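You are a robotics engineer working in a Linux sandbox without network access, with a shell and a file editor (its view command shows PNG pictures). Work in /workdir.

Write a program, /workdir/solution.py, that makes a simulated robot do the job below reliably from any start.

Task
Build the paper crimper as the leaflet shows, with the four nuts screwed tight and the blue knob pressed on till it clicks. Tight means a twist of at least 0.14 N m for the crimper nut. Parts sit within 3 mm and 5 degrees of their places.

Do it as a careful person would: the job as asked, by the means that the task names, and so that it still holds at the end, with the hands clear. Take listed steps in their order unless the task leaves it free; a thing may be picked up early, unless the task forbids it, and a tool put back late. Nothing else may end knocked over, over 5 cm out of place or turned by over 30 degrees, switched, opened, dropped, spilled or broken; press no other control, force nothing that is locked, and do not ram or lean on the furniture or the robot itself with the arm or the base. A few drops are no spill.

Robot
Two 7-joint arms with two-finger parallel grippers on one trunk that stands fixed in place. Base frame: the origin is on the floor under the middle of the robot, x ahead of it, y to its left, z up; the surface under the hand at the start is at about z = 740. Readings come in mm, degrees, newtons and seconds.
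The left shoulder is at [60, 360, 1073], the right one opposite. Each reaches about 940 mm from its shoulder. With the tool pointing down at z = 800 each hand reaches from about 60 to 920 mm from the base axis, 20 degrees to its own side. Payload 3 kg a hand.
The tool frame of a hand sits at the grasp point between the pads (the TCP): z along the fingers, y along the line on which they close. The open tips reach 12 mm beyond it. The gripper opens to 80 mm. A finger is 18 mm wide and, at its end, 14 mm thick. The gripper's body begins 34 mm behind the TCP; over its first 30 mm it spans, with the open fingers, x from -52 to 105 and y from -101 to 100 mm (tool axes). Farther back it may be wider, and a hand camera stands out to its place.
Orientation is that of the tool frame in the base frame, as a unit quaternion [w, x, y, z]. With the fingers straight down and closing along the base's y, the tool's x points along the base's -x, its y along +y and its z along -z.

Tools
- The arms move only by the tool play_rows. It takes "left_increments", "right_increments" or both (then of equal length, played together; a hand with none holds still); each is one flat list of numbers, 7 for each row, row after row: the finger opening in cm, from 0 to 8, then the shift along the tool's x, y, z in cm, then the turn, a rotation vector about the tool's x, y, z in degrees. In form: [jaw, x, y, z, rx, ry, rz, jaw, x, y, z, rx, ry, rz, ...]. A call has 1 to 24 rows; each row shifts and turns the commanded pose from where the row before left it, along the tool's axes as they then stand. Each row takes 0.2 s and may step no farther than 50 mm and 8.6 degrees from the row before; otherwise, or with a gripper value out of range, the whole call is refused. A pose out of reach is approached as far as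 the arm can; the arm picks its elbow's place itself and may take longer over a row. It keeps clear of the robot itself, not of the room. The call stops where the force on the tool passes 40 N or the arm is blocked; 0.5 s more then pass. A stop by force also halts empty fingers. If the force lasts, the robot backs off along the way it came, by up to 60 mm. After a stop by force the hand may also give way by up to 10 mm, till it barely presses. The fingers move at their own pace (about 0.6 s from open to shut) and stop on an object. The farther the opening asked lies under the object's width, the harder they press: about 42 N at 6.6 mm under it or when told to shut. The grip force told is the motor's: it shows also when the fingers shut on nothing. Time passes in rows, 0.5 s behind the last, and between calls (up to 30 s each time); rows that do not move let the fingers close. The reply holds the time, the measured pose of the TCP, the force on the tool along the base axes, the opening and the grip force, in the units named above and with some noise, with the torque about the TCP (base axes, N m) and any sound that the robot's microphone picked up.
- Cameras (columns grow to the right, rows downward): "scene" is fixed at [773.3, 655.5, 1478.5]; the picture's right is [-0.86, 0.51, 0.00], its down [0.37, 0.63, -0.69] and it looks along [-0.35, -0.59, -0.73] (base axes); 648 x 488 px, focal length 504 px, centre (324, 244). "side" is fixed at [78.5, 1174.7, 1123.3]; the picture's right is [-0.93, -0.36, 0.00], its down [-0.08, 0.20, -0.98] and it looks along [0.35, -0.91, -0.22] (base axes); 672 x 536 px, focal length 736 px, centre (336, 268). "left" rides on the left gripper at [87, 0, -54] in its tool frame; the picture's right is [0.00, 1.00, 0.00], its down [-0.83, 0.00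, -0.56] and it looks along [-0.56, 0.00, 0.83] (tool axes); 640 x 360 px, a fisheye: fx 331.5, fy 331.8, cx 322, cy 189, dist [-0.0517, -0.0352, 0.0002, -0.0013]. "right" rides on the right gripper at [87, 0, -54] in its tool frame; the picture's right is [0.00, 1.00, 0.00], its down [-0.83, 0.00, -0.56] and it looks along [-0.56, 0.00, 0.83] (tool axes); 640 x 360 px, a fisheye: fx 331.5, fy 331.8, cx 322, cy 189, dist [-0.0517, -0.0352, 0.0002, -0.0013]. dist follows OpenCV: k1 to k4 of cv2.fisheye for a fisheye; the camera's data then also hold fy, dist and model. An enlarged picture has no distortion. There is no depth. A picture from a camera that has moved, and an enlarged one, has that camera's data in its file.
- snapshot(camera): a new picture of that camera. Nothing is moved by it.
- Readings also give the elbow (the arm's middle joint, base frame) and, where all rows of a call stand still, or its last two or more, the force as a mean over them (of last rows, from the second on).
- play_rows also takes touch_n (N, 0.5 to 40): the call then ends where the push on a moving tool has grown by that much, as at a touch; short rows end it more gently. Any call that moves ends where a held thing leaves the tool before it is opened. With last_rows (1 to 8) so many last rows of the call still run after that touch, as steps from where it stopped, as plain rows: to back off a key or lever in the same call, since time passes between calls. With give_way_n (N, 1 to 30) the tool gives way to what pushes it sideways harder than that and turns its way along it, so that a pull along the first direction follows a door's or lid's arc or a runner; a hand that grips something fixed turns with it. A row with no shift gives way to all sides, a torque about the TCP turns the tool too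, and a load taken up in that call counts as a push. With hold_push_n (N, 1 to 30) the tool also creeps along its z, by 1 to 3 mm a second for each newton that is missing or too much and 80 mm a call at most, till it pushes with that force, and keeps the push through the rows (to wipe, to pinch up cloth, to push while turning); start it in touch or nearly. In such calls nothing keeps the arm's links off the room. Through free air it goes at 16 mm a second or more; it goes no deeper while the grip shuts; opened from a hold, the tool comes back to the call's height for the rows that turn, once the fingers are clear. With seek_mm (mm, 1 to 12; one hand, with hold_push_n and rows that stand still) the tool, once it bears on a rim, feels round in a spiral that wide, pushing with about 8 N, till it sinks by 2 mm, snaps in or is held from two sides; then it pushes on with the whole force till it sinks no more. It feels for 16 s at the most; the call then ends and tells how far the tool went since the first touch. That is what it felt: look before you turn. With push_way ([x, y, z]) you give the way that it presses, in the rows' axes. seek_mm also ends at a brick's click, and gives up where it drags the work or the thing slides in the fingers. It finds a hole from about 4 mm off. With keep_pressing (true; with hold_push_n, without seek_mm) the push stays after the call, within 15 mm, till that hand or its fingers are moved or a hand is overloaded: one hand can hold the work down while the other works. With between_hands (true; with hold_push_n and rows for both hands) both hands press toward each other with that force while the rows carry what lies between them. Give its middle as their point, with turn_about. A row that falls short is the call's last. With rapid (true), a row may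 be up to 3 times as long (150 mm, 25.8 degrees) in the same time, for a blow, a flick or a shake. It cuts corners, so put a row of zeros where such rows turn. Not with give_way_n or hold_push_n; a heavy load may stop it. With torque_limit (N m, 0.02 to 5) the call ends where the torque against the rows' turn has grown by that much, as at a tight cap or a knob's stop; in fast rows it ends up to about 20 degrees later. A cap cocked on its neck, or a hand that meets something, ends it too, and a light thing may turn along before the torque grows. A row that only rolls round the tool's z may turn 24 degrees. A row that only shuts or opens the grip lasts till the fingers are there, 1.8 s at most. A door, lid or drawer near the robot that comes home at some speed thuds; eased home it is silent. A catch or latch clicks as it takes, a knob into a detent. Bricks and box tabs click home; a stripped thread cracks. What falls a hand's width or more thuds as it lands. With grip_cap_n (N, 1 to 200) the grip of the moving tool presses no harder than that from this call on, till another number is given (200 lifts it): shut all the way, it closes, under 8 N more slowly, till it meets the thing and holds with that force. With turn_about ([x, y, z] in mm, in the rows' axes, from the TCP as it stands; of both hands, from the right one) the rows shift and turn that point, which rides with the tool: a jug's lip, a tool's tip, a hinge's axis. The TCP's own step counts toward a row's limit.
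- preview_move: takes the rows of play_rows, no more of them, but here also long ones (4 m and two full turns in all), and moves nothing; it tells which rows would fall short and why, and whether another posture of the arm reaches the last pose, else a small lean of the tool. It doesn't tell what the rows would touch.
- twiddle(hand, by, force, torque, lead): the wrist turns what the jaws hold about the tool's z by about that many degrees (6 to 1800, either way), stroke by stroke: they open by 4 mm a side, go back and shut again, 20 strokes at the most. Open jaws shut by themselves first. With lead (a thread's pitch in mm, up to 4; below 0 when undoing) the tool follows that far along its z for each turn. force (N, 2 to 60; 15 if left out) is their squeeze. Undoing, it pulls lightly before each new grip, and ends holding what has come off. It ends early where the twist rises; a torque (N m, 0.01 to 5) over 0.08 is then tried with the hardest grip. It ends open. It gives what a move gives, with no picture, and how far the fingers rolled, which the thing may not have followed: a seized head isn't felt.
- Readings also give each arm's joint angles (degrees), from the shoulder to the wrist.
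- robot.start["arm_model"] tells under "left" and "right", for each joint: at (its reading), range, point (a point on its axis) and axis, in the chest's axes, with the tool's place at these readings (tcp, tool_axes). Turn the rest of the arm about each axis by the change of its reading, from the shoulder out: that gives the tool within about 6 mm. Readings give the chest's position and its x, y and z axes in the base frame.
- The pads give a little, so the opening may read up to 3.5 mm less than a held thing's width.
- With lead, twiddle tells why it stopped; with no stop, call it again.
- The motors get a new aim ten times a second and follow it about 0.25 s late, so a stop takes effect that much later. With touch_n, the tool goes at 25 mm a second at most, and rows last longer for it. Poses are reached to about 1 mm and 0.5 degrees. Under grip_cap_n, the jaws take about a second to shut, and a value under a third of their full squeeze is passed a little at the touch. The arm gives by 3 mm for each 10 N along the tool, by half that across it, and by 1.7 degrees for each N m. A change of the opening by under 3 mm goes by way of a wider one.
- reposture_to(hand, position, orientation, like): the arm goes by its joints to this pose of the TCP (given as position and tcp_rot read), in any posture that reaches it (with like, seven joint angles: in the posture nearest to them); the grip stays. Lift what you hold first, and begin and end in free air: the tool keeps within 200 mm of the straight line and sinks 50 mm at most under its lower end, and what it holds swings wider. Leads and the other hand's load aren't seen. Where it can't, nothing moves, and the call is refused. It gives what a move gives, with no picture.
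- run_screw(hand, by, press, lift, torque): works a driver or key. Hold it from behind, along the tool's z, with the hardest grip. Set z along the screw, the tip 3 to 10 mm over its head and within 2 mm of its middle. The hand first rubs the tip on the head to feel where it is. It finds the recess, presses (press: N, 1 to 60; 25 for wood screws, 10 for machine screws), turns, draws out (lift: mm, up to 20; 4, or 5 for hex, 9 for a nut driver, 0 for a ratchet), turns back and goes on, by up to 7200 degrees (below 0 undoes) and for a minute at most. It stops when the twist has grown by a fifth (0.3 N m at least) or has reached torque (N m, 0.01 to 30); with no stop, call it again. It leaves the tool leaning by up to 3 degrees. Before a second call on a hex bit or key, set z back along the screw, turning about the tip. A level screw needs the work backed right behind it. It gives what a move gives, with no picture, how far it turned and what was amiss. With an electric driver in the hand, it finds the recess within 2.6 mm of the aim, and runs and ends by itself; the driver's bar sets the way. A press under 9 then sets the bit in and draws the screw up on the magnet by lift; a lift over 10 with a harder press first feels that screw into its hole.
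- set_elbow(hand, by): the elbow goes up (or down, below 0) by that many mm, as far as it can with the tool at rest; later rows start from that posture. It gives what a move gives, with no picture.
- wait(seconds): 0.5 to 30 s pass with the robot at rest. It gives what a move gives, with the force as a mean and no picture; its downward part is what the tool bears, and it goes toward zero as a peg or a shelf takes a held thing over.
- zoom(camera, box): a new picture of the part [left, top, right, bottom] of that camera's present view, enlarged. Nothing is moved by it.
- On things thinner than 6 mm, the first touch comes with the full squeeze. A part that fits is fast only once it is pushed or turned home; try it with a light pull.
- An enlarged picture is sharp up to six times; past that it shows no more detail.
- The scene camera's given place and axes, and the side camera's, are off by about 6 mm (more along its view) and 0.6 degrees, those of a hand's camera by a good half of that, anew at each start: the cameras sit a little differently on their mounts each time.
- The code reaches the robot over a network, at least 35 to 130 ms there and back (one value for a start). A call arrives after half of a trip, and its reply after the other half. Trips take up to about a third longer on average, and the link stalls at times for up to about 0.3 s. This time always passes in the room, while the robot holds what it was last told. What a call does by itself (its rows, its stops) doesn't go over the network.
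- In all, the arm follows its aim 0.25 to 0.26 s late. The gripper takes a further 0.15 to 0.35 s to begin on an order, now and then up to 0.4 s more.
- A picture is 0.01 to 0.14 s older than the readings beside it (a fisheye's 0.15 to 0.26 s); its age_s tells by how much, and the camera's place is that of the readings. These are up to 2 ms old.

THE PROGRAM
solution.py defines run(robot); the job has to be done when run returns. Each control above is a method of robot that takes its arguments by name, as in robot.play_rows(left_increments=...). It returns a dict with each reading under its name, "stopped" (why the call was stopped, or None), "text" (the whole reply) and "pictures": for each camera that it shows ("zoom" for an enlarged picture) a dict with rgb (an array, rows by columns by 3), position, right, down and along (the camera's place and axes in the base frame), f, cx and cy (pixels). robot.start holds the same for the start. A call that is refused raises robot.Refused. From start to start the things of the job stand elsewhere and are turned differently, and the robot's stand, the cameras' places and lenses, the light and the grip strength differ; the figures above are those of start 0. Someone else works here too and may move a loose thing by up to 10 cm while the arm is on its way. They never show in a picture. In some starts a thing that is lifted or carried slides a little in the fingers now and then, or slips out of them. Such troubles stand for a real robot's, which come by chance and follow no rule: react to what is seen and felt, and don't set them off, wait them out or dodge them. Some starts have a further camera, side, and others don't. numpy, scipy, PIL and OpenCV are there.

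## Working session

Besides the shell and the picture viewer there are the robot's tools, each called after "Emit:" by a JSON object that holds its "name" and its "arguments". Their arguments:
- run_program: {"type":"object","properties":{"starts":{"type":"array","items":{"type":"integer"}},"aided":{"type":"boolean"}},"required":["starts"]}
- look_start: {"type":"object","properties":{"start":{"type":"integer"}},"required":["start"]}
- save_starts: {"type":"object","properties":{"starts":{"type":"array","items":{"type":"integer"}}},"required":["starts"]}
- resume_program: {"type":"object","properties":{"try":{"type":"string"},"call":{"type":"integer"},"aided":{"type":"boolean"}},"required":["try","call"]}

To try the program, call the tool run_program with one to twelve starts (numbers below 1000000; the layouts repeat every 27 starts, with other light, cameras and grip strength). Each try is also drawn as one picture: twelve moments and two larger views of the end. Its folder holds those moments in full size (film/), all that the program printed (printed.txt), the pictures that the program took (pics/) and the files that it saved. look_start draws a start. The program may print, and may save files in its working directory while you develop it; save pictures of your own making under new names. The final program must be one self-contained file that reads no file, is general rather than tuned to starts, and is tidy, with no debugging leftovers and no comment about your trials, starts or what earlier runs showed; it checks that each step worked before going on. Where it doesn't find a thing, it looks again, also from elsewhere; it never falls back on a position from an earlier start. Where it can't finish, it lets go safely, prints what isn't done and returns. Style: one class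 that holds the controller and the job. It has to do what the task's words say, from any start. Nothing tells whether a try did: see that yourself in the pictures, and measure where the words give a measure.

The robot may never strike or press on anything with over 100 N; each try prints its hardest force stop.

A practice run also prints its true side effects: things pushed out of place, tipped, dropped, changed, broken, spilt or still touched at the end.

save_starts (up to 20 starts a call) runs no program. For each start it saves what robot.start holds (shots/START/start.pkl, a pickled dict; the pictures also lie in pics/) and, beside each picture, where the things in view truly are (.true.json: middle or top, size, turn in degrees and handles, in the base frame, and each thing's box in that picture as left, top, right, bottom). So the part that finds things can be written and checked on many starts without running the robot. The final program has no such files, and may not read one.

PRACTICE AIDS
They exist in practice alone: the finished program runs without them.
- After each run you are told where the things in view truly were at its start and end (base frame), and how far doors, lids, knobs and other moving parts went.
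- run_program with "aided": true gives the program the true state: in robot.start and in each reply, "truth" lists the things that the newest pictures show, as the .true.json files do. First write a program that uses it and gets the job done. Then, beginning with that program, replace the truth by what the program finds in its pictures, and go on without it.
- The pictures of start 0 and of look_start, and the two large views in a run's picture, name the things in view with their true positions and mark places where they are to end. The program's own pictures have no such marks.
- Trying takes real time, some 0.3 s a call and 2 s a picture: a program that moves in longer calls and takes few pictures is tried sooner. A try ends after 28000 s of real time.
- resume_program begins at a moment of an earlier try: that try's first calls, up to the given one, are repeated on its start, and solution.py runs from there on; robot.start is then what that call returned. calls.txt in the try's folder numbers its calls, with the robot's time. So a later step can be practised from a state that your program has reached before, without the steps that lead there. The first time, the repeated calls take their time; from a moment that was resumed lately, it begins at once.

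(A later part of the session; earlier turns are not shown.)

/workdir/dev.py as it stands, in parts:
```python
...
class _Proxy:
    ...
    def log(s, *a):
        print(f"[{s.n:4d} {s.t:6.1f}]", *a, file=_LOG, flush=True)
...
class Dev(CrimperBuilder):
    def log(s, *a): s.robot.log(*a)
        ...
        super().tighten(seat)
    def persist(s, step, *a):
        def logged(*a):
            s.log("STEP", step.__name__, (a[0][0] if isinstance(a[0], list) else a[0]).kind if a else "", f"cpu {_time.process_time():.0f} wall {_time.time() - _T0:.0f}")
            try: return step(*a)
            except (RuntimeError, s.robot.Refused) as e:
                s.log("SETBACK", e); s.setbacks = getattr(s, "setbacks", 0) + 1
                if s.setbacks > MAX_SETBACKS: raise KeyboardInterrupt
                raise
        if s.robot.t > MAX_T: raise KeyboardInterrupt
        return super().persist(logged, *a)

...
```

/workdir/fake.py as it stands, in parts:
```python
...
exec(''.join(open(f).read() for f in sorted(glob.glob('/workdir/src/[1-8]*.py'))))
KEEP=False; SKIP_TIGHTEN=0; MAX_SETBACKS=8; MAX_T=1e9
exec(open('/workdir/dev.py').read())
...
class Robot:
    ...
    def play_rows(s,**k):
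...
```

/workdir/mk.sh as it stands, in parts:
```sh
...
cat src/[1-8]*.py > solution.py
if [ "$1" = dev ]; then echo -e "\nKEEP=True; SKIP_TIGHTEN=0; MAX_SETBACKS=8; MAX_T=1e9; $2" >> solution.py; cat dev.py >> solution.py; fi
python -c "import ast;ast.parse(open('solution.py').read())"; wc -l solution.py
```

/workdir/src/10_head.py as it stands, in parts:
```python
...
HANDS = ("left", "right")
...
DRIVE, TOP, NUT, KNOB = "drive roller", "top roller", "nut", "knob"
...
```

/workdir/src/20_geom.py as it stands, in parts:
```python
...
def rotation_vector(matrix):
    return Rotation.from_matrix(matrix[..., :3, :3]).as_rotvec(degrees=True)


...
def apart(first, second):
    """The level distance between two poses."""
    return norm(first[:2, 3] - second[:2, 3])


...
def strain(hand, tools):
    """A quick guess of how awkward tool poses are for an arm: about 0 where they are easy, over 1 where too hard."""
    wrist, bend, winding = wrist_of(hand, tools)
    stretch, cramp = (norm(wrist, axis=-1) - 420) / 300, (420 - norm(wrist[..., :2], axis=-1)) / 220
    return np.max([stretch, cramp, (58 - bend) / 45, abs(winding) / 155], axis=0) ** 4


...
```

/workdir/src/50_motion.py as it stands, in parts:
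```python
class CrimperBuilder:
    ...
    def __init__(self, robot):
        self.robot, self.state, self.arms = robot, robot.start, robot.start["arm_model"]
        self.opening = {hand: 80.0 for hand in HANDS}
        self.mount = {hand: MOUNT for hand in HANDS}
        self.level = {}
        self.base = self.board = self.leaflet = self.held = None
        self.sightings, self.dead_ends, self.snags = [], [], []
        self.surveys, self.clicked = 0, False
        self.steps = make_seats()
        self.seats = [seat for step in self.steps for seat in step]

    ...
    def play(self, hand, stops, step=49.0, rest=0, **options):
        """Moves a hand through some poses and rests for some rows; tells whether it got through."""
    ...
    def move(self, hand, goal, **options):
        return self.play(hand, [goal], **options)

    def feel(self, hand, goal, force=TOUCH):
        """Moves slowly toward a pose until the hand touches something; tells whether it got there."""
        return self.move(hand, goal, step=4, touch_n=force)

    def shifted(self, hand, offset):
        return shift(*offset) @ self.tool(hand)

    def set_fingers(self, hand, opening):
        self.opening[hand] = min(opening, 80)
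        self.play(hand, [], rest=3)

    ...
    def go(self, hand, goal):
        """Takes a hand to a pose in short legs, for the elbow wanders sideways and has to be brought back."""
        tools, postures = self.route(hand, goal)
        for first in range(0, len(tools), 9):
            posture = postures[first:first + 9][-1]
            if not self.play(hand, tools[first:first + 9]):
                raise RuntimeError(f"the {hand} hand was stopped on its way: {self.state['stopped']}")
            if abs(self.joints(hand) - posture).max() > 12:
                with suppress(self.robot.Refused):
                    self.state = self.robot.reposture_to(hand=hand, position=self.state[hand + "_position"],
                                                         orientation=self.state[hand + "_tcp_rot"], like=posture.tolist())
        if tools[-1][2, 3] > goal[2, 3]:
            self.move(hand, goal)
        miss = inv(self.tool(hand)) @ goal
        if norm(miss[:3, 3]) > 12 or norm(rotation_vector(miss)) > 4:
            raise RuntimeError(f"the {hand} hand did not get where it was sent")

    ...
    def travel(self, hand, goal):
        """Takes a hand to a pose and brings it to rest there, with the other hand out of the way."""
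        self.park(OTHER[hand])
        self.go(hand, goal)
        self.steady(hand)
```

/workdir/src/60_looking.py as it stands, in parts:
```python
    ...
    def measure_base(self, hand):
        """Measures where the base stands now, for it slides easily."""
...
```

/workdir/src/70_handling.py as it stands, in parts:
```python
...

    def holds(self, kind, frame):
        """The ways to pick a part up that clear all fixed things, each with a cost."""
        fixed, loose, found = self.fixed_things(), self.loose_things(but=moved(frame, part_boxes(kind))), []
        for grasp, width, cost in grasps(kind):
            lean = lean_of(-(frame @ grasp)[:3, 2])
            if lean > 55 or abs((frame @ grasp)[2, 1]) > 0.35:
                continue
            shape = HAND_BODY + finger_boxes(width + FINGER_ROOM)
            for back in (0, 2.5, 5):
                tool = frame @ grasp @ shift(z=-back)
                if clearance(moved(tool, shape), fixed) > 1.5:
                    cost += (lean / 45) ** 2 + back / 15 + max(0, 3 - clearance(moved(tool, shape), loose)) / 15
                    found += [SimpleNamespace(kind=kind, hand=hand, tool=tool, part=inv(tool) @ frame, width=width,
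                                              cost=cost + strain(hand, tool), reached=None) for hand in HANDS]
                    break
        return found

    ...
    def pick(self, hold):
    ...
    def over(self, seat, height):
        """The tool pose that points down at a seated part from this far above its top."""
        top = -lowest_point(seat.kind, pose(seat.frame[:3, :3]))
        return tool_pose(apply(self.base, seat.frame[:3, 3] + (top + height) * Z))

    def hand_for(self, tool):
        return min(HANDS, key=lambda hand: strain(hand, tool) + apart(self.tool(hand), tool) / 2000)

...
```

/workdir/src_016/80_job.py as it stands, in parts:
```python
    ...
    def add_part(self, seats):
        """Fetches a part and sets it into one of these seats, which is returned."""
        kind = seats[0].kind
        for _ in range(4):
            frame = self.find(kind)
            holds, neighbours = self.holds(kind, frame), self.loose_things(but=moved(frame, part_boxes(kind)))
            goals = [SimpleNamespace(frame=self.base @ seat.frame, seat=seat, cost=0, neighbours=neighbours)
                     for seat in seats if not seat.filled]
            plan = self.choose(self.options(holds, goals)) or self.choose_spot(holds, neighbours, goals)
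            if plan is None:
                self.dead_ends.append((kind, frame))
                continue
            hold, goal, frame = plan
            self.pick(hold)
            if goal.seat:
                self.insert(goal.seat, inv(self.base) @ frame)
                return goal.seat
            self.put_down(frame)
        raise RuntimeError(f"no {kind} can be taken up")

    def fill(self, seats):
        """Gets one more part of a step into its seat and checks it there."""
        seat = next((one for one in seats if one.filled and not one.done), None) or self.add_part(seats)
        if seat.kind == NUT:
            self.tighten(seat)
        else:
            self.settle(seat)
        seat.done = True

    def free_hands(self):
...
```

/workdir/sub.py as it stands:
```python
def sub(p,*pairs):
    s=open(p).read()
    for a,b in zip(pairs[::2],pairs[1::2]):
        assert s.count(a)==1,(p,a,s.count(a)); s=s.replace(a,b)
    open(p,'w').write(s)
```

```bash
cd /workdir; for n in 3 21 25; do grep -h DEV /tmp/fake/log$n.txt | cut -c1-200; done; ls runs/015_start1 | grep -v "^m0\|^i0"; grep -h "twiddle" runs/015_start1/log.txt runs/015_start6/log.txt | cut -c1-330 | head -30
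```

```text
[ 190  224.2]    text reposture_to DEV 23 right [337. 243. 870.] [ 29.  37.  36. 113.  16.  23. -78.] [  63.   31.    0.  110.   51.   33. -100.]
[ 531  602.5]    text reposture_to DEV 21 right [ 573. -240.  829.] [  -1.   23.   21.  131.  104.    2. -125.] [  48.   24.  -30.  133.  105.   19. -114.]
[ 537  615.8]    text reposture_to DEV 24 right [ 725. -392.  829.] [-36.  41.  33. 113.  17.  16. -76.] [  -4.   36.   -0.  108.   57.   28. -101.]
calls.txt
film
film.png
log.txt
pics
printed.txt
solution.py
[ 439  564.3]    text twiddle fingers rolled: 1110.0 | strokes: 7
[ 449  644.4]    text twiddle fingers rolled: 1110.0 | strokes: 7
[ 459  695.0]    text twiddle fingers rolled: 214.0 | strokes: 5 | stopped: the twist at the wrist rose to the torque asked for
[ 518  820.1]    text twiddle fingers rolled: 1110.0 | strokes: 7
[ 528  899.0]    text twiddle fingers rolled: 1100.0 | strokes: 7
[ 537  959.2]    text twiddle fingers rolled: 419.0 | strokes: 6 | stopped: the twist at the wrist rose to the torque asked for
[ 593 1079.9]    text twiddle fingers rolled: 1120.0 | strokes: 7
[ 602 1158.4]    text twiddle fingers rolled: 1120.0 | strokes: 7
[ 611 1215.2]    text twiddle fingers rolled: 225.0 | strokes: 6 | stopped: the twist at the wrist rose to the torque asked for
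[ 667 1335.6]    text twiddle fingers rolled: 1110.0 | strokes: 7
[ 677 1422.0]    text twiddle fingers rolled: 1065.0 | strokes: 8 | stopped: the twist at the wrist rose to the torque asked for
[ 435  540.9]    text twiddle fingers rolled: 1120.0 | strokes: 7
[ 444  619.2]    text twiddle fingers rolled: 1120.0 | strokes: 7
[ 454  696.6]    text twiddle fingers rolled: 940.0 | strokes: 6
[ 463  773.8]    text twiddle fingers rolled: 940.0 | strokes: 6
[ 472  857.6]    text twiddle fingers rolled: 941.0 | strokes: 8
[ 482  942.5]    text twiddle fingers rolled: 941.0 | strokes: 8
[ 492  994.8]    text twiddle fingers rolled: 308.0 | strokes: 6 | stopped: the twist at the wrist rose to the torque asked for
[ 500 1071.9]    text twiddle fingers rolled: 940.0 | strokes: 7
[ 509 1129.9]    text twiddle fingers rolled: 397.0 | strokes: 6 | stopped: the twist at the wrist rose to the torque asked for
[ 566 1247.4]    text twiddle fingers rolled: 1020.0 | strokes: 7
[ 574 1321.4]    text twiddle fingers rolled: 1020.0 | strokes: 7
[ 583 1361.2]    text twiddle fingers rolled: 248.0 | strokes: 4 | stopped: the twist at the wrist rose to the torque asked for
[ 630 1469.2]    text twiddle fingers rolled: 1020.0 | strokes: 7
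[ 639 1542.7]    text twiddle fingers rolled: 1020.0 | strokes: 7
[ 648 1609.0]    text twiddle fingers rolled: 568.0 | strokes: 6 | stopped: the twist at the wrist rose to the torque asked for
[ 733 1752.4]    text twiddle fingers rolled: 1010.0 | strokes: 7
[ 741 1825.8]    text twiddle fingers rolled: 1010.0 | strokes: 7
[ 749 1874.2]    text twiddle fingers rolled: 341.0 | strokes: 5 | stopped: the twist at the wrist rose to the torque asked for
```

```bash
cd /workdir; cat src/30_view.py src/35_fit.py src/40_map.py
```

```text
# ---------------------------------------------------------------- pictures

def to_pixels(lens, points):
    """Where points, given in the camera's axes, lie in its picture."""
    flat, depth = points[..., :2], np.maximum(points[..., 2:], 1)
    if "dist" not in lens:
        return flat / depth * lens["f"] + (lens["cx"] - 0.5, lens["cy"] - 0.5)
    angle = np.arctan2(norm(flat, axis=-1, keepdims=True), depth)
    angle = angle * np.polyval([*lens["dist"][::-1], 1], angle ** 2)
    return unit(flat) * angle * (lens["f"], lens["fy"]) + (lens["cx"] - 0.5, lens["cy"] - 0.5)


def camera_of(picture):
    axes = np.stack([picture["right"], picture["down"], picture["along"]], 1)
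    return pose(Rotation.from_matrix(axes).as_matrix(), picture["position"])


def make_view(picture, tool, mount, grain=1.0, shading=1.0):
    """A picture made ready for measuring, shrunk by its grain."""
    rgb = cv2.resize(picture["rgb"], None, fx=1 / grain, fy=1 / grain, interpolation=cv2.INTER_AREA)
    lens = {key: picture[key] / grain for key in ("f", "fy", "cx", "cy") if key in picture}
    mask = np.ones(rgb.shape[:2], np.float32)
    if "dist" in picture:
        lens["dist"] = picture["dist"]
        rows, columns = np.indices(mask.shape)
        mask[np.hypot(columns - lens["cx"], rows - lens["cy"]) > 0.9 * lens["f"]] = 0
    features = np.log(cv2.GaussianBlur(np.float32(rgb), (0, 0), 0.7) + 15) @ (FEATURE_MIX * np.float32([shading, 1, 1]))
    dy, dx = np.gradient(features, axis=(0, 1))
    field = np.dstack([(dx * dx - dy * dy).sum(2), 2 * (dx * dy).sum(2)])
    field /= (dx * dx + dy * dy).sum(2, keepdims=True) + FAINT_EDGE ** 2
    fields = {blur: cv2.GaussianBlur(field, (0, 0), blur + 0.6) * (1 + blur / 4) for blur in (0, 2, 5)}
    return SimpleNamespace(tool=tool, camera=tool @ mount, lens=lens, features=features, fields=fields,
                           open=cv2.erode(mask, np.ones((5, 5)), borderValue=0))


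def without(view, boxes):
    """The view with these boxes masked out."""
    mask = np.ones_like(view.open)
    for points in corners(boxes):
        between = points[:, None, None] + np.linspace(0, 0.5, 3)[:, None] * (points[:, None] - points[:, None, None])
        pixels = to_pixels(view.lens, apply(inv(view.camera), between.reshape(-1, 3)))
        cv2.fillConvexPoly(mask, cv2.convexHull(np.int32(np.clip(pixels, -9000, 9000))), 0)
    return SimpleNamespace(**{**vars(view), "open": view.open * cv2.erode(mask, np.ones((5, 5)))})


# ---------------------------------------------------------------- edge models
# An edge sample is a 5 x 3 array: its point, its direction, the normals of the two faces that meet
# there and, for the outline of a cylinder, the signed radius by which it stands off the axis.

def straight(start, end, *faces, radius=0.0, spacing=3.5):
    start, end = np.array(start, float), np.array(end, float)
    count = max(2, round(norm(end - start) / spacing))
    return [(start + (end - start) * (i + 0.5) / count, unit(end - start), faces[0], faces[-1], (radius, 0, 0))
            for i in range(count)]


def ring(centre, radius, face, count, side=None, turns=1.0, first=X, lobes=0.0):
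    """Samples of a circle on a face. It is seen from one more side too: from outside, unless another is given."""
    def point(angle):
        outward = np.cos(angle) * first + np.sin(angle) * np.cross(face, first)
        return centre + outward * (radius + lobes * np.cos(12 * angle)), outward

    return [(point(a)[0], unit(point(a + 0.01)[0] - point(a - 0.01)[0]), face,
             point(a)[1] if side is None else side, 0 * X) for a in 2 * np.pi * turns * (np.arange(count) + 0.5) / count]


def flanks(start, end, radius, spacing=3.5):
    return [edge for side in (1, -1) for edge in straight(start, end, 0 * X, radius=side * radius, spacing=spacing)]


def rectangle(x, y, z, spacing):
    return [edge for side in (1, -1) for edge in
            straight((side * x, -y, z), (side * x, y, z), Z, spacing=spacing)
            + straight((-x, side * y, z), (x, side * y, z), Z, spacing=spacing)]


def bearing_edges(kind):
    (length, width, height), edges = np.subtract(HALF[kind], BEVEL), []
    for a, b in product((1, -1), repeat=2):
        face, notched = b * HALF[kind][2], b in NOTCHED_FACES[kind]
        edges += straight((a * length, b * width, -height), (a * length, b * width, height), a * X, b * Y)
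        edges += straight((a * length, -width, b * height), (a * length, width, b * height), a * X, b * Z)
        edges += ring(np.array([a * POST_X, 0, face]), 3.65, b * Z, 14, side=b * Z)
        for end in (1, -1):
            edges += straight((end * 5.5 * notched, a * width, b * height), (end * length, a * width, b * height),
                              a * Y, b * Z, spacing=5)
        if notched:
            edges += straight((a * 5.5, -width, face), (a * 5.5, width, face), b * Z, spacing=2.5)
            edges += ring(np.array([0, a * width, face]), 5.5, a * Y, 10, side=b * Z, turns=0.5, first=a * b * X)
    return edges


def roller_edges(kind):
    def collar(z, radius, count):
        return [(point, along, outward, outward, 0 * X) for point, along, _, outward, _ in ring(z * Z, radius, Z, count)]

    edges = collar(43, 12.9, 40) + flanks(-51 * Z, 51 * Z, 13.4, spacing=10)
    for end, tip in zip((-1, 1), SHAFT_ENDS[kind]):
        edges += ring(53.3 * end * Z, 12.9, end * Z, 40) + collar(53.4 * end, 5, 24)
        edges += flanks(55 * end * Z, (tip - 2 * end) * Z, 5, spacing=2.5) + ring(tip * Z, 4.6, end * Z, 18)
    return edges


def base_edges():
    edges = rectangle(47.6, 81.6, PLATE_TOP - 0.4, 9)
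    for x, y in POSTS:
        edges += ring(np.array([x, y, POST_TOP]), 2.05, Z, 12, side=Z)
        edges += flanks((x, y, POST_TOP - 16), (x, y, POST_TOP - 1.5), 2.93, spacing=2.5)
    return edges


def edge_model(edges, discs=()):
    """Edge samples, and the discs (radius, z) that hide what lies behind them."""
    return SimpleNamespace(edges=np.array(edges, np.float32).transpose(1, 0, 2), discs=discs)


MODELS = {kind: edge_model(bearing_edges(kind)) for kind in BEARINGS}
MODELS.update({kind: edge_model(roller_edges(kind), [(12, 53.3), (12, -53.3)]) for kind in ROLLERS})
MODELS[NUT] = edge_model(
    ring(7.5 * Z, 10.6, Z, 44) + ring(-2.5 * Z, 10.6, -Z, 32) + ring(-7.5 * Z, 7, -Z, 24)
    + ring(7.5 * Z, 3.3, Z, 20, side=Z) + ring(-7.5 * Z, 3.3, -Z, 20, side=-Z)
    + flanks(-2.5 * Z, 7.5 * Z, 10.85, spacing=1.5) + flanks(-7.5 * Z, -2.5 * Z, 7, spacing=1.2), [(11, -2.5)])
MODELS[KNOB] = edge_model(
    ring(15.5 * Z, 19.4, Z, 72, lobes=1.1) + ring(-0.5 * Z, 19.4, -Z, 72, lobes=1.1) + ring(-15.5 * Z, 10, -Z, 32)
    + flanks(-15.5 * Z, -0.5 * Z, 10, spacing=1.5), [(20.5, -0.5)])
MODELS[BASE] = edge_model(base_edges())
MODELS[BOARD] = edge_model(rectangle(160, 370, 0, 12))
MODELS[LEAFLET] = edge_model([edge for y in (210, -210) for edge in
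                              straight((0, y, 0), (124, y, 265), LEAFLET_SLOPE[:3, 2], spacing=6)])


# ---------------------------------------------------------------- fitting a model to pictures

def sample(image, pixels, border=cv2.BORDER_CONSTANT):
    return cv2.remap(image, np.float32(pixels), None, cv2.INTER_LINEAR, borderMode=border)


def outline(model, view, frames):
    """For each pose and edge sample: its pixel, the direction across the edge there, and whether it shows."""
    points, directions, first, second, radii = model.edges
    into = (inv(view.camera) @ frames).astype(np.float32)
    rotations, offsets = into[:, :3, :3].transpose(0, 2, 1), into[:, None, :3, 3]
    sight = -offsets @ into[:, :3, :3] - points
    points = points + radii[:, :1] * unit(np.cross(directions, sight))
    facing_us = np.maximum((first * sight).sum(2), (second * sight).sum(2)) > 0.08 * norm(offsets, axis=2)
    shows = facing_us | (radii[:, 0] != 0)
    for radius, z in model.discs:
        along = (z - points[..., 2:]) / (sight[..., 2:] + 1e-6)
        shows &= (along[..., 0] < 0.002) | (norm((points + along * sight)[..., :2], axis=2) > radius)
    pixels = to_pixels(view.lens, points @ rotations + offsets)
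    ahead = to_pixels(view.lens, (points + directions) @ rotations + offsets) - pixels
    return pixels, unit(ahead[..., ::-1] * (1, -1)), shows & (sample(view.open, pixels) > 0.9)


def agreement(field, pixels, across):
    """How well the picture's edges run the model's way at these pixels, up to about 1."""
    values = sample(field, pixels)
    return values[..., 0] * (across[..., 0] ** 2 - across[..., 1] ** 2) + 2 * values[..., 1] * across.prod(-1)


def nearest_edges(view, pixels, across, reach):
    """How far across its own direction each sample finds an edge in the picture, and how clear that is."""
    steps = np.arange(-reach - 1, reach + 1.1, 0.5)
    line = pixels[:, None] + steps[:, None] * across[:, None]
    profile = sum(sample(view.features, line + aside * across[:, None, ::-1] * (1, -1), cv2.BORDER_REPLICATE)
                  for aside in (-1.3, 0, 1.3)) / 3
    slope = norm(profile[:, 2:] - profile[:, :-2], axis=2)
    before, here, after = slope[:, :-2], slope[:, 1:-1], slope[:, 2:]
    distance = steps[2:-2] + np.clip(0.25 * (before - after) / np.minimum(before - 2 * here + after, -1e-6), -0.5, 0.5)
    merit = np.where((here >= before) & (here > after), np.sqrt(here) * np.exp(-(distance / reach) ** 2), 0)
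    best = np.arange(len(pixels)), merit.argmax(1)
    return distance[best], (merit[best] > 0) * here[best] ** 2 / (here[best] ** 2 + FAINT_EDGE ** 2)


def fit(kind, views, guess, spread, axes=np.eye(4), search=True):
    """The pose near a guess at which a model meets the edges in the pictures.

    The spread tells how far the guess may be off: three shifts and three turns, in the given axes.
    The score is the share of the model's edges that were met; the evidence compares one model with another.
    """
    model, spread, random = MODELS[kind], np.array(spread, float), np.random.default_rng(0)
    pivot = pose(axes[:3, :3], guess[:3, 3])
    expected = 0.8 * sum(outline(model, view, guess[None])[2].sum() for view in views)

    def frames(changes):
        steps = np.tile(np.eye(4), (len(changes), 1, 1))
        steps[:, :3, :3] = Rotation.from_rotvec(changes[:, 3:] * spread[3:], degrees=True).as_matrix()
        steps[:, :3, 3] = changes[:, :3] * spread[:3]
        return pivot @ steps @ inv(pivot) @ guess

    def rate(changes, blur):
        total = count = 0
        for view in views:
            pixels, across, shows = outline(sparse, view, frames(changes))
            total = total + (agreement(view.fields[blur], pixels, across) * shows).sum(1)
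            count = count + shows.sum(1)
        return total / (np.maximum(count, expected / 2) + 5) - 0.002 * (changes ** 2).sum(1)

    def refine(change):
        for reach in (5, 4, 3, 2.5, 2, 2):
            slopes, misses, weights = [], [], []
            for view in views:
                pixels, across, shows = outline(model, view, frames(change + np.r_[[np.zeros(6)], 0.01 * np.eye(6)]))
                if shows[0].any():
                    pixels, across = pixels[:, shows[0]], across[0, shows[0]]
                    miss, clear = nearest_edges(view, pixels[0], across, reach)
                    aligned = agreement(view.fields[0], pixels[:1] + miss[:, None] * across, across)[0] > 0
                    slopes += list(((pixels[1:] - pixels[0]) * across).sum(2).T / 0.01)
                    misses += list(miss)
                    weights += list(clear * aligned / (1 + (2 * miss / reach) ** 2) ** 2)
            if len(misses) < 10:
                return SimpleNamespace(frame=guess, score=0.0, evidence=-np.inf)
            weighted = np.array(slopes).T * weights / 4
            change = change + np.linalg.solve(weighted @ slopes + np.eye(6), weighted @ misses - change)
        met, count = np.sum(weights), max(len(weights), expected)
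        return SimpleNamespace(frame=frames(change[None])[0], score=met / count,
                               evidence=met - 0.3 * count - change @ change / 4)

    best, sparse = np.zeros((1, 6)), SimpleNamespace(edges=model.edges[:, ::2], discs=model.discs)
    starts = [best[0]]
    for scatter, blur in SEARCH_STAGES if search else ():
        changes = np.r_[best, best[random.integers(len(best), size=200)] + scatter * random.normal(size=(200, 6))]
        best = changes[np.argsort(-rate(changes, blur))[:10]]
        starts = [starts[0], best[0]]
    return max(map(refine, starts), key=lambda found: found.evidence)


def calibrated(fits, base):
    """The camera mount and the base pose that best explain fits of the base from several tool poses."""
    marks = np.array([(x * grow, y * grow, z) for x, y in POSTS for grow, z in ((1, POST_TOP), (1.4, PLATE_TOP))])
    sights = [unit(apply(inv(found.view.camera) @ found.frame, marks)) for found in fits]

    def unpack(values):
        return MOUNT @ shift(*values[:3]) @ turn(*values[3:6]), base @ shift(*values[6:9]) @ turn(z=values[9])

    def misses(values):
        mount, frame = unpack(values)
        expected = [unit(apply(inv(found.view.tool @ mount) @ frame, marks)) for found in fits]
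        return np.r_[1000 * np.ravel(np.subtract(expected, sights)), values / (4, 4, 6, 0.6, 0.6, 0.6, 20, 20, 10, 5)]

    solution = least_squares(misses, np.zeros(10), loss="soft_l1")
    if np.median(abs(solution.fun)) > 2:
        raise RuntimeError("the pictures of the base do not agree")
    return unpack(solution.x)


# ---------------------------------------------------------------- spotting parts on the table

MAP_CELL = 2.0
MAP = np.stack(np.meshgrid(np.arange(150, 950, MAP_CELL), np.arange(-700, 660, MAP_CELL), TABLE_Z + 22,
                           indexing="ij"), -1)[:, :, 0].astype(np.float32)


def map_cell(frame):
    return tuple(np.int32(np.clip((frame[:2, 3] - MAP[0, 0, :2]) / MAP_CELL, 0, np.subtract(MAP.shape[:2], 1))))


def from_above(view):
    """A picture's features laid on the map, and how steeply it sees each cell (0 where it does not)."""
    pixels = to_pixels(view.lens, apply(inv(view.camera), MAP))
    steepness = unit(view.camera[:3, 3] - MAP)[..., 2]
    return sample(view.features, pixels, cv2.BORDER_REPLICATE), steepness * (sample(view.open, pixels) > 0.9)


def greenest_place(views):
    """The middle of the largest deep teal patch, which is the crimper's plate."""
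    total, weight = 0, 1e-6
    for view in views:
        features, steepness = from_above(view)
        total, weight = total + features[..., 1:].sum(2) * steepness ** 8, weight + steepness ** 8
    tint = cv2.GaussianBlur(np.maximum(total / weight, -0.6), (0, 0), 28 / MAP_CELL)
    return MAP[np.unravel_index(tint.argmin(), tint.shape)]


def colour_masks(features, wood):
    """How much each cell looks like each kind of part, from 0 to 1, judged against the board's colour."""
    light, red, yellow = np.moveaxis(features - wood, 2, 0)
    grey = (abs(red + 0.17) < 0.1) & (abs(yellow + 0.37) < 0.17)
    around = cv2.dilate(cv2.medianBlur(light, 5), np.ones((21, 21)))
    black = grey * np.clip((np.minimum(around, 0.15) - light - 0.15) / 0.35, 0, 1)
    steel = grey * np.clip(cv2.blur(abs(light - cv2.blur(light, (3, 3))) * grey, (5, 5)) / 0.025, 0, 1) * (1 - black)
    gold = ((yellow - 2 * red > 0.2) & (yellow > -0.15)) | ((light > 0.45) & (yellow > -0.3))
    return {LOWER: black, MIDDLE: gold, CAP: (red > 0.25) & (yellow < 0.4), NUT: gold, KNOB: yellow < -0.68,
            DRIVE: steel, TOP: steel}


def stencil(kind, angle):
    """A filter that is 1 on a lone patch of this part's size and falls with like colour around it."""
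    reach = np.arange(-72, 73, 2 * MAP_CELL)
    x, y = np.moveaxis(abs(np.stack(np.meshgrid(reach, reach, indexing="ij"), -1) @ turn(z=angle)[:2, :2]), 2, 0)
    length, width = FOOTPRINT[kind]
    outside = np.maximum(x - length, y - width) if length > width else np.hypot(x, y) - length
    inner, outer = outside < -1, (outside > 9) & (outside < 16)
    if length == width:
        return np.float32(inner / inner.sum() - 3 * outer / outer.sum())
    beyond = (y < width) & (outside > 9) & (outside < 24)
    return np.float32(inner / inner.sum() - 1.3 * outer / outer.sum() - 0.6 * beyond / beyond.sum())


STENCILS = {kind: [(angle, stencil(kind, angle)) for angle in range(0, 180, 12 if length > width else 180)]
            for kind, (length, width) in FOOTPRINT.items()}


def spot(kind, mask):
    """Places where a colour mask shows a patch like this part: a level pose along it, and a score up to 1."""
    mask = cv2.resize(np.float32(mask), None, fx=0.5, fy=0.5, interpolation=cv2.INTER_AREA)
    scores = np.array([cv2.filter2D(mask, -1, stencil, borderType=cv2.BORDER_CONSTANT) for _, stencil in STENCILS[kind]])
    best, found = scores.max(0), []
    while best.max() > 0.25:
        i, j = np.unravel_index(best.argmax(), best.shape)
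        frame = shift(*MAP[2 * i, 2 * j] + (1, 1, 0)) @ turn(z=STENCILS[kind][scores[:, i, j].argmax()][0])
        found.append(SimpleNamespace(kind=kind, frame=frame, score=float(best[i, j])))
        along = frame[1::-1, 0] * np.ptp(FOOTPRINT[kind]) / (2 * MAP_CELL)
        cv2.line(best, *(np.int32(np.add((j, i), side * along)).tolist() for side in (1, -1)), 0, 12)
    return found


def lying_guesses(kind):
    """The ways in which a part may lie along a patch, the usual one first, each with its spread."""
    if kind in BEARINGS:
        return [(turn(x=roll), (5, 5, 3.5, 7, 7, 9)) for roll in ((0, 90) if kind == MIDDLE else (0, 90, 180, 270))]
    if kind in ROLLERS:
        return [(shift(x=along) @ turn(y=pitch), (6, 4, 2.5, 0.1, 1, 4)) for along in (0, 14, -14) for pitch in (90, -90)]
    flat = [(turn(x=roll) @ turn(z=phase), (5, 5, 3.5, 3, 3, 10)) for roll in (0, 180) for phase in (0, 15)]
    return flat + [(turn(z=angle) @ turn(x=75), (5, 5, 3.5, 15, 15, 20)) for angle in range(0, 360, 45)]


def gear_tint(views, frame):
    """How the colour of a roller's +z end differs from that of its ribs."""
    across = unit(np.cross(frame[:3, 2], Z))
    arc = [12 * (Z * np.cos(angle) + across * np.sin(angle)) for angle in np.linspace(-0.6, 0.6, 15)]
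    points = apply(frame, np.outer([44, 46, 48, 50, 30, 32, 34, 36], Z))[:, None] + arc
    bands = np.mean([sample(view.features, to_pixels(view.lens, apply(inv(view.camera), points))) for view in views], 0)
    return bands[:4].mean((0, 1)) - bands[4:].mean((0, 1))


def lying_pose(kind, views, patch, sight, ground):
    """The pose of the part at a patch that was seen along a line of sight, or None if there is no such part."""
    fits = []
    for lying, spread in lying_guesses(kind):
        guess = patch @ lying
        rise = ground + 6 * (kind in ROLLERS) - lowest_point(kind, guess)
        guess = shift(*sight[:2] / sight[2] * (rise + 4), rise) @ guess
        fits.append(fit(kind, views, guess, spread, patch))
    fits[0].evidence += 8 * (kind not in ROLLERS)
    best = max(fits, key=lambda found: found.evidence)
    frame = best.frame
    off_sight = np.cross(frame[:3, 3] - patch[:3, 3], sight)
    if best.score < (0.4 if kind in BEARINGS else 0.3) or norm(off_sight) > (30 if kind in ROLLERS else 12):
        return None
    if kind in ROLLERS:
        frame = max(frame, frame @ turn(x=180), key=lambda either: norm(gear_tint(views, either)))
        if (gear_tint(views, frame)[2] < -0.25) != (kind == DRIVE):
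            return None
    if kind in (NUT, *ROLLERS):
        frame = frame @ turn(z=np.degrees(np.arctan2(frame[2, 1], frame[2, 0])))
    return frame
```

```bash
cd /workdir; export OPENBLAS_NUM_THREADS=1; python - <<'E'
from sub import sub
sub('src/50_motion.py','self.sightings, self.dead_ends, self.snags = [], [], []','self.sightings, self.dead_ends, self.snags, self.tries = [], [], [], []',
 'posture).max() > 12:','posture).max() > 15:')
sub('src/70_handling.py','''    def holds(self, kind, frame):''','''    def tries_of(self, hand, tool):
        """How often a hand has tried in vain to fetch a part with about this grasp."""
        return sum(one.hand == hand and apart(one.tool, tool) < 15 and norm(rotation_vector(inv(one.tool) @ tool)) < 25
                   for one in self.tries)

    def holds(self, kind, frame):''',
'''                                              cost=cost + strain(hand, tool), reached=None) for hand in HANDS]''',
'''                                              cost=cost + strain(hand, tool) + self.tries_of(hand, tool) / 3,
                                              reached=None) for hand in HANDS]''')
sub('src/80_job.py','''            self.pick(hold)
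''','''            self.tries.append(hold)
            self.pick(hold)
''','''        seat.done = True
''','''        seat.done, self.tries = True, []
''')
sub('dev.py','''    def persist(s, step, *a):''','''    def probe(s):
        for seat in [x for x in s.seats if x.kind == NUT and x.done]:
            hand = s.hand_for(s.over(seat, 0)); s.opening[hand] = 31
            s.travel(hand, s.over(seat, 40)); s.measure_base(hand); s.go(hand, s.over(seat, 40))
            for gap in (16, 8, 0): s.feel(hand, s.over(seat, gap + 0.5))
            def tq():
                v = []
                for _ in range(5): s.play(hand, [], rest=1); v.append(s.state[hand + "_wrist_torque"][2])
                return np.mean(v)
            out = [tq()]
            s.state = s.robot.play_rows(**{hand + "_increments": [0] * 21}, grip_cap_n=200); s.opening[hand] = 0
            out.append(tq()); g = s.state[hand + "_grasp_force"]
            for a in (-1, -1, -2, -4, -8, -8, -8, -8, 8, 8, 8, 8, 4, 4, 4, 4):
                s.state = s.robot.play_rows(**{hand + "_increments": [0, 0, 0, 0, 0, 0, a / 2] * 2}); out.append(tq())
            s.log("PROBE", hand, "grip", g, " ".join(f"{v:.3f}" for v in out))
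            s.set_fingers(hand, 31); s.move(hand, s.shifted(hand, 40 * Z))
    def withdraw(s):
        if PROBE and s.robot.n % 1 == 0 and not getattr(s, "probed", 0): s.probed = 1; s.probe()
        super().withdraw()
    def persist(s, step, *a):''')
sub('mk.sh','KEEP=True;','KEEP=True; PROBE=False;'); sub('fake.py','KEEP=False;','KEEP=False; PROBE=False;')
E
python fake.py 3 7 | grep -v "^The paper"; ./mk.sh dev "PROBE=True; MAX_SETBACKS=10"
```

```text
3 setbacks 0 done 13 spots 2 t 707 calls 608 cpu 22 wall (104, 283) left 437 short 0 rep 46 dev 32
7 setbacks 0 done 13 spots 1 t 711 calls 608 cpu 22 wall (104, 109) left 436 short 0 rep 44 dev 8
1541 solution.py
```

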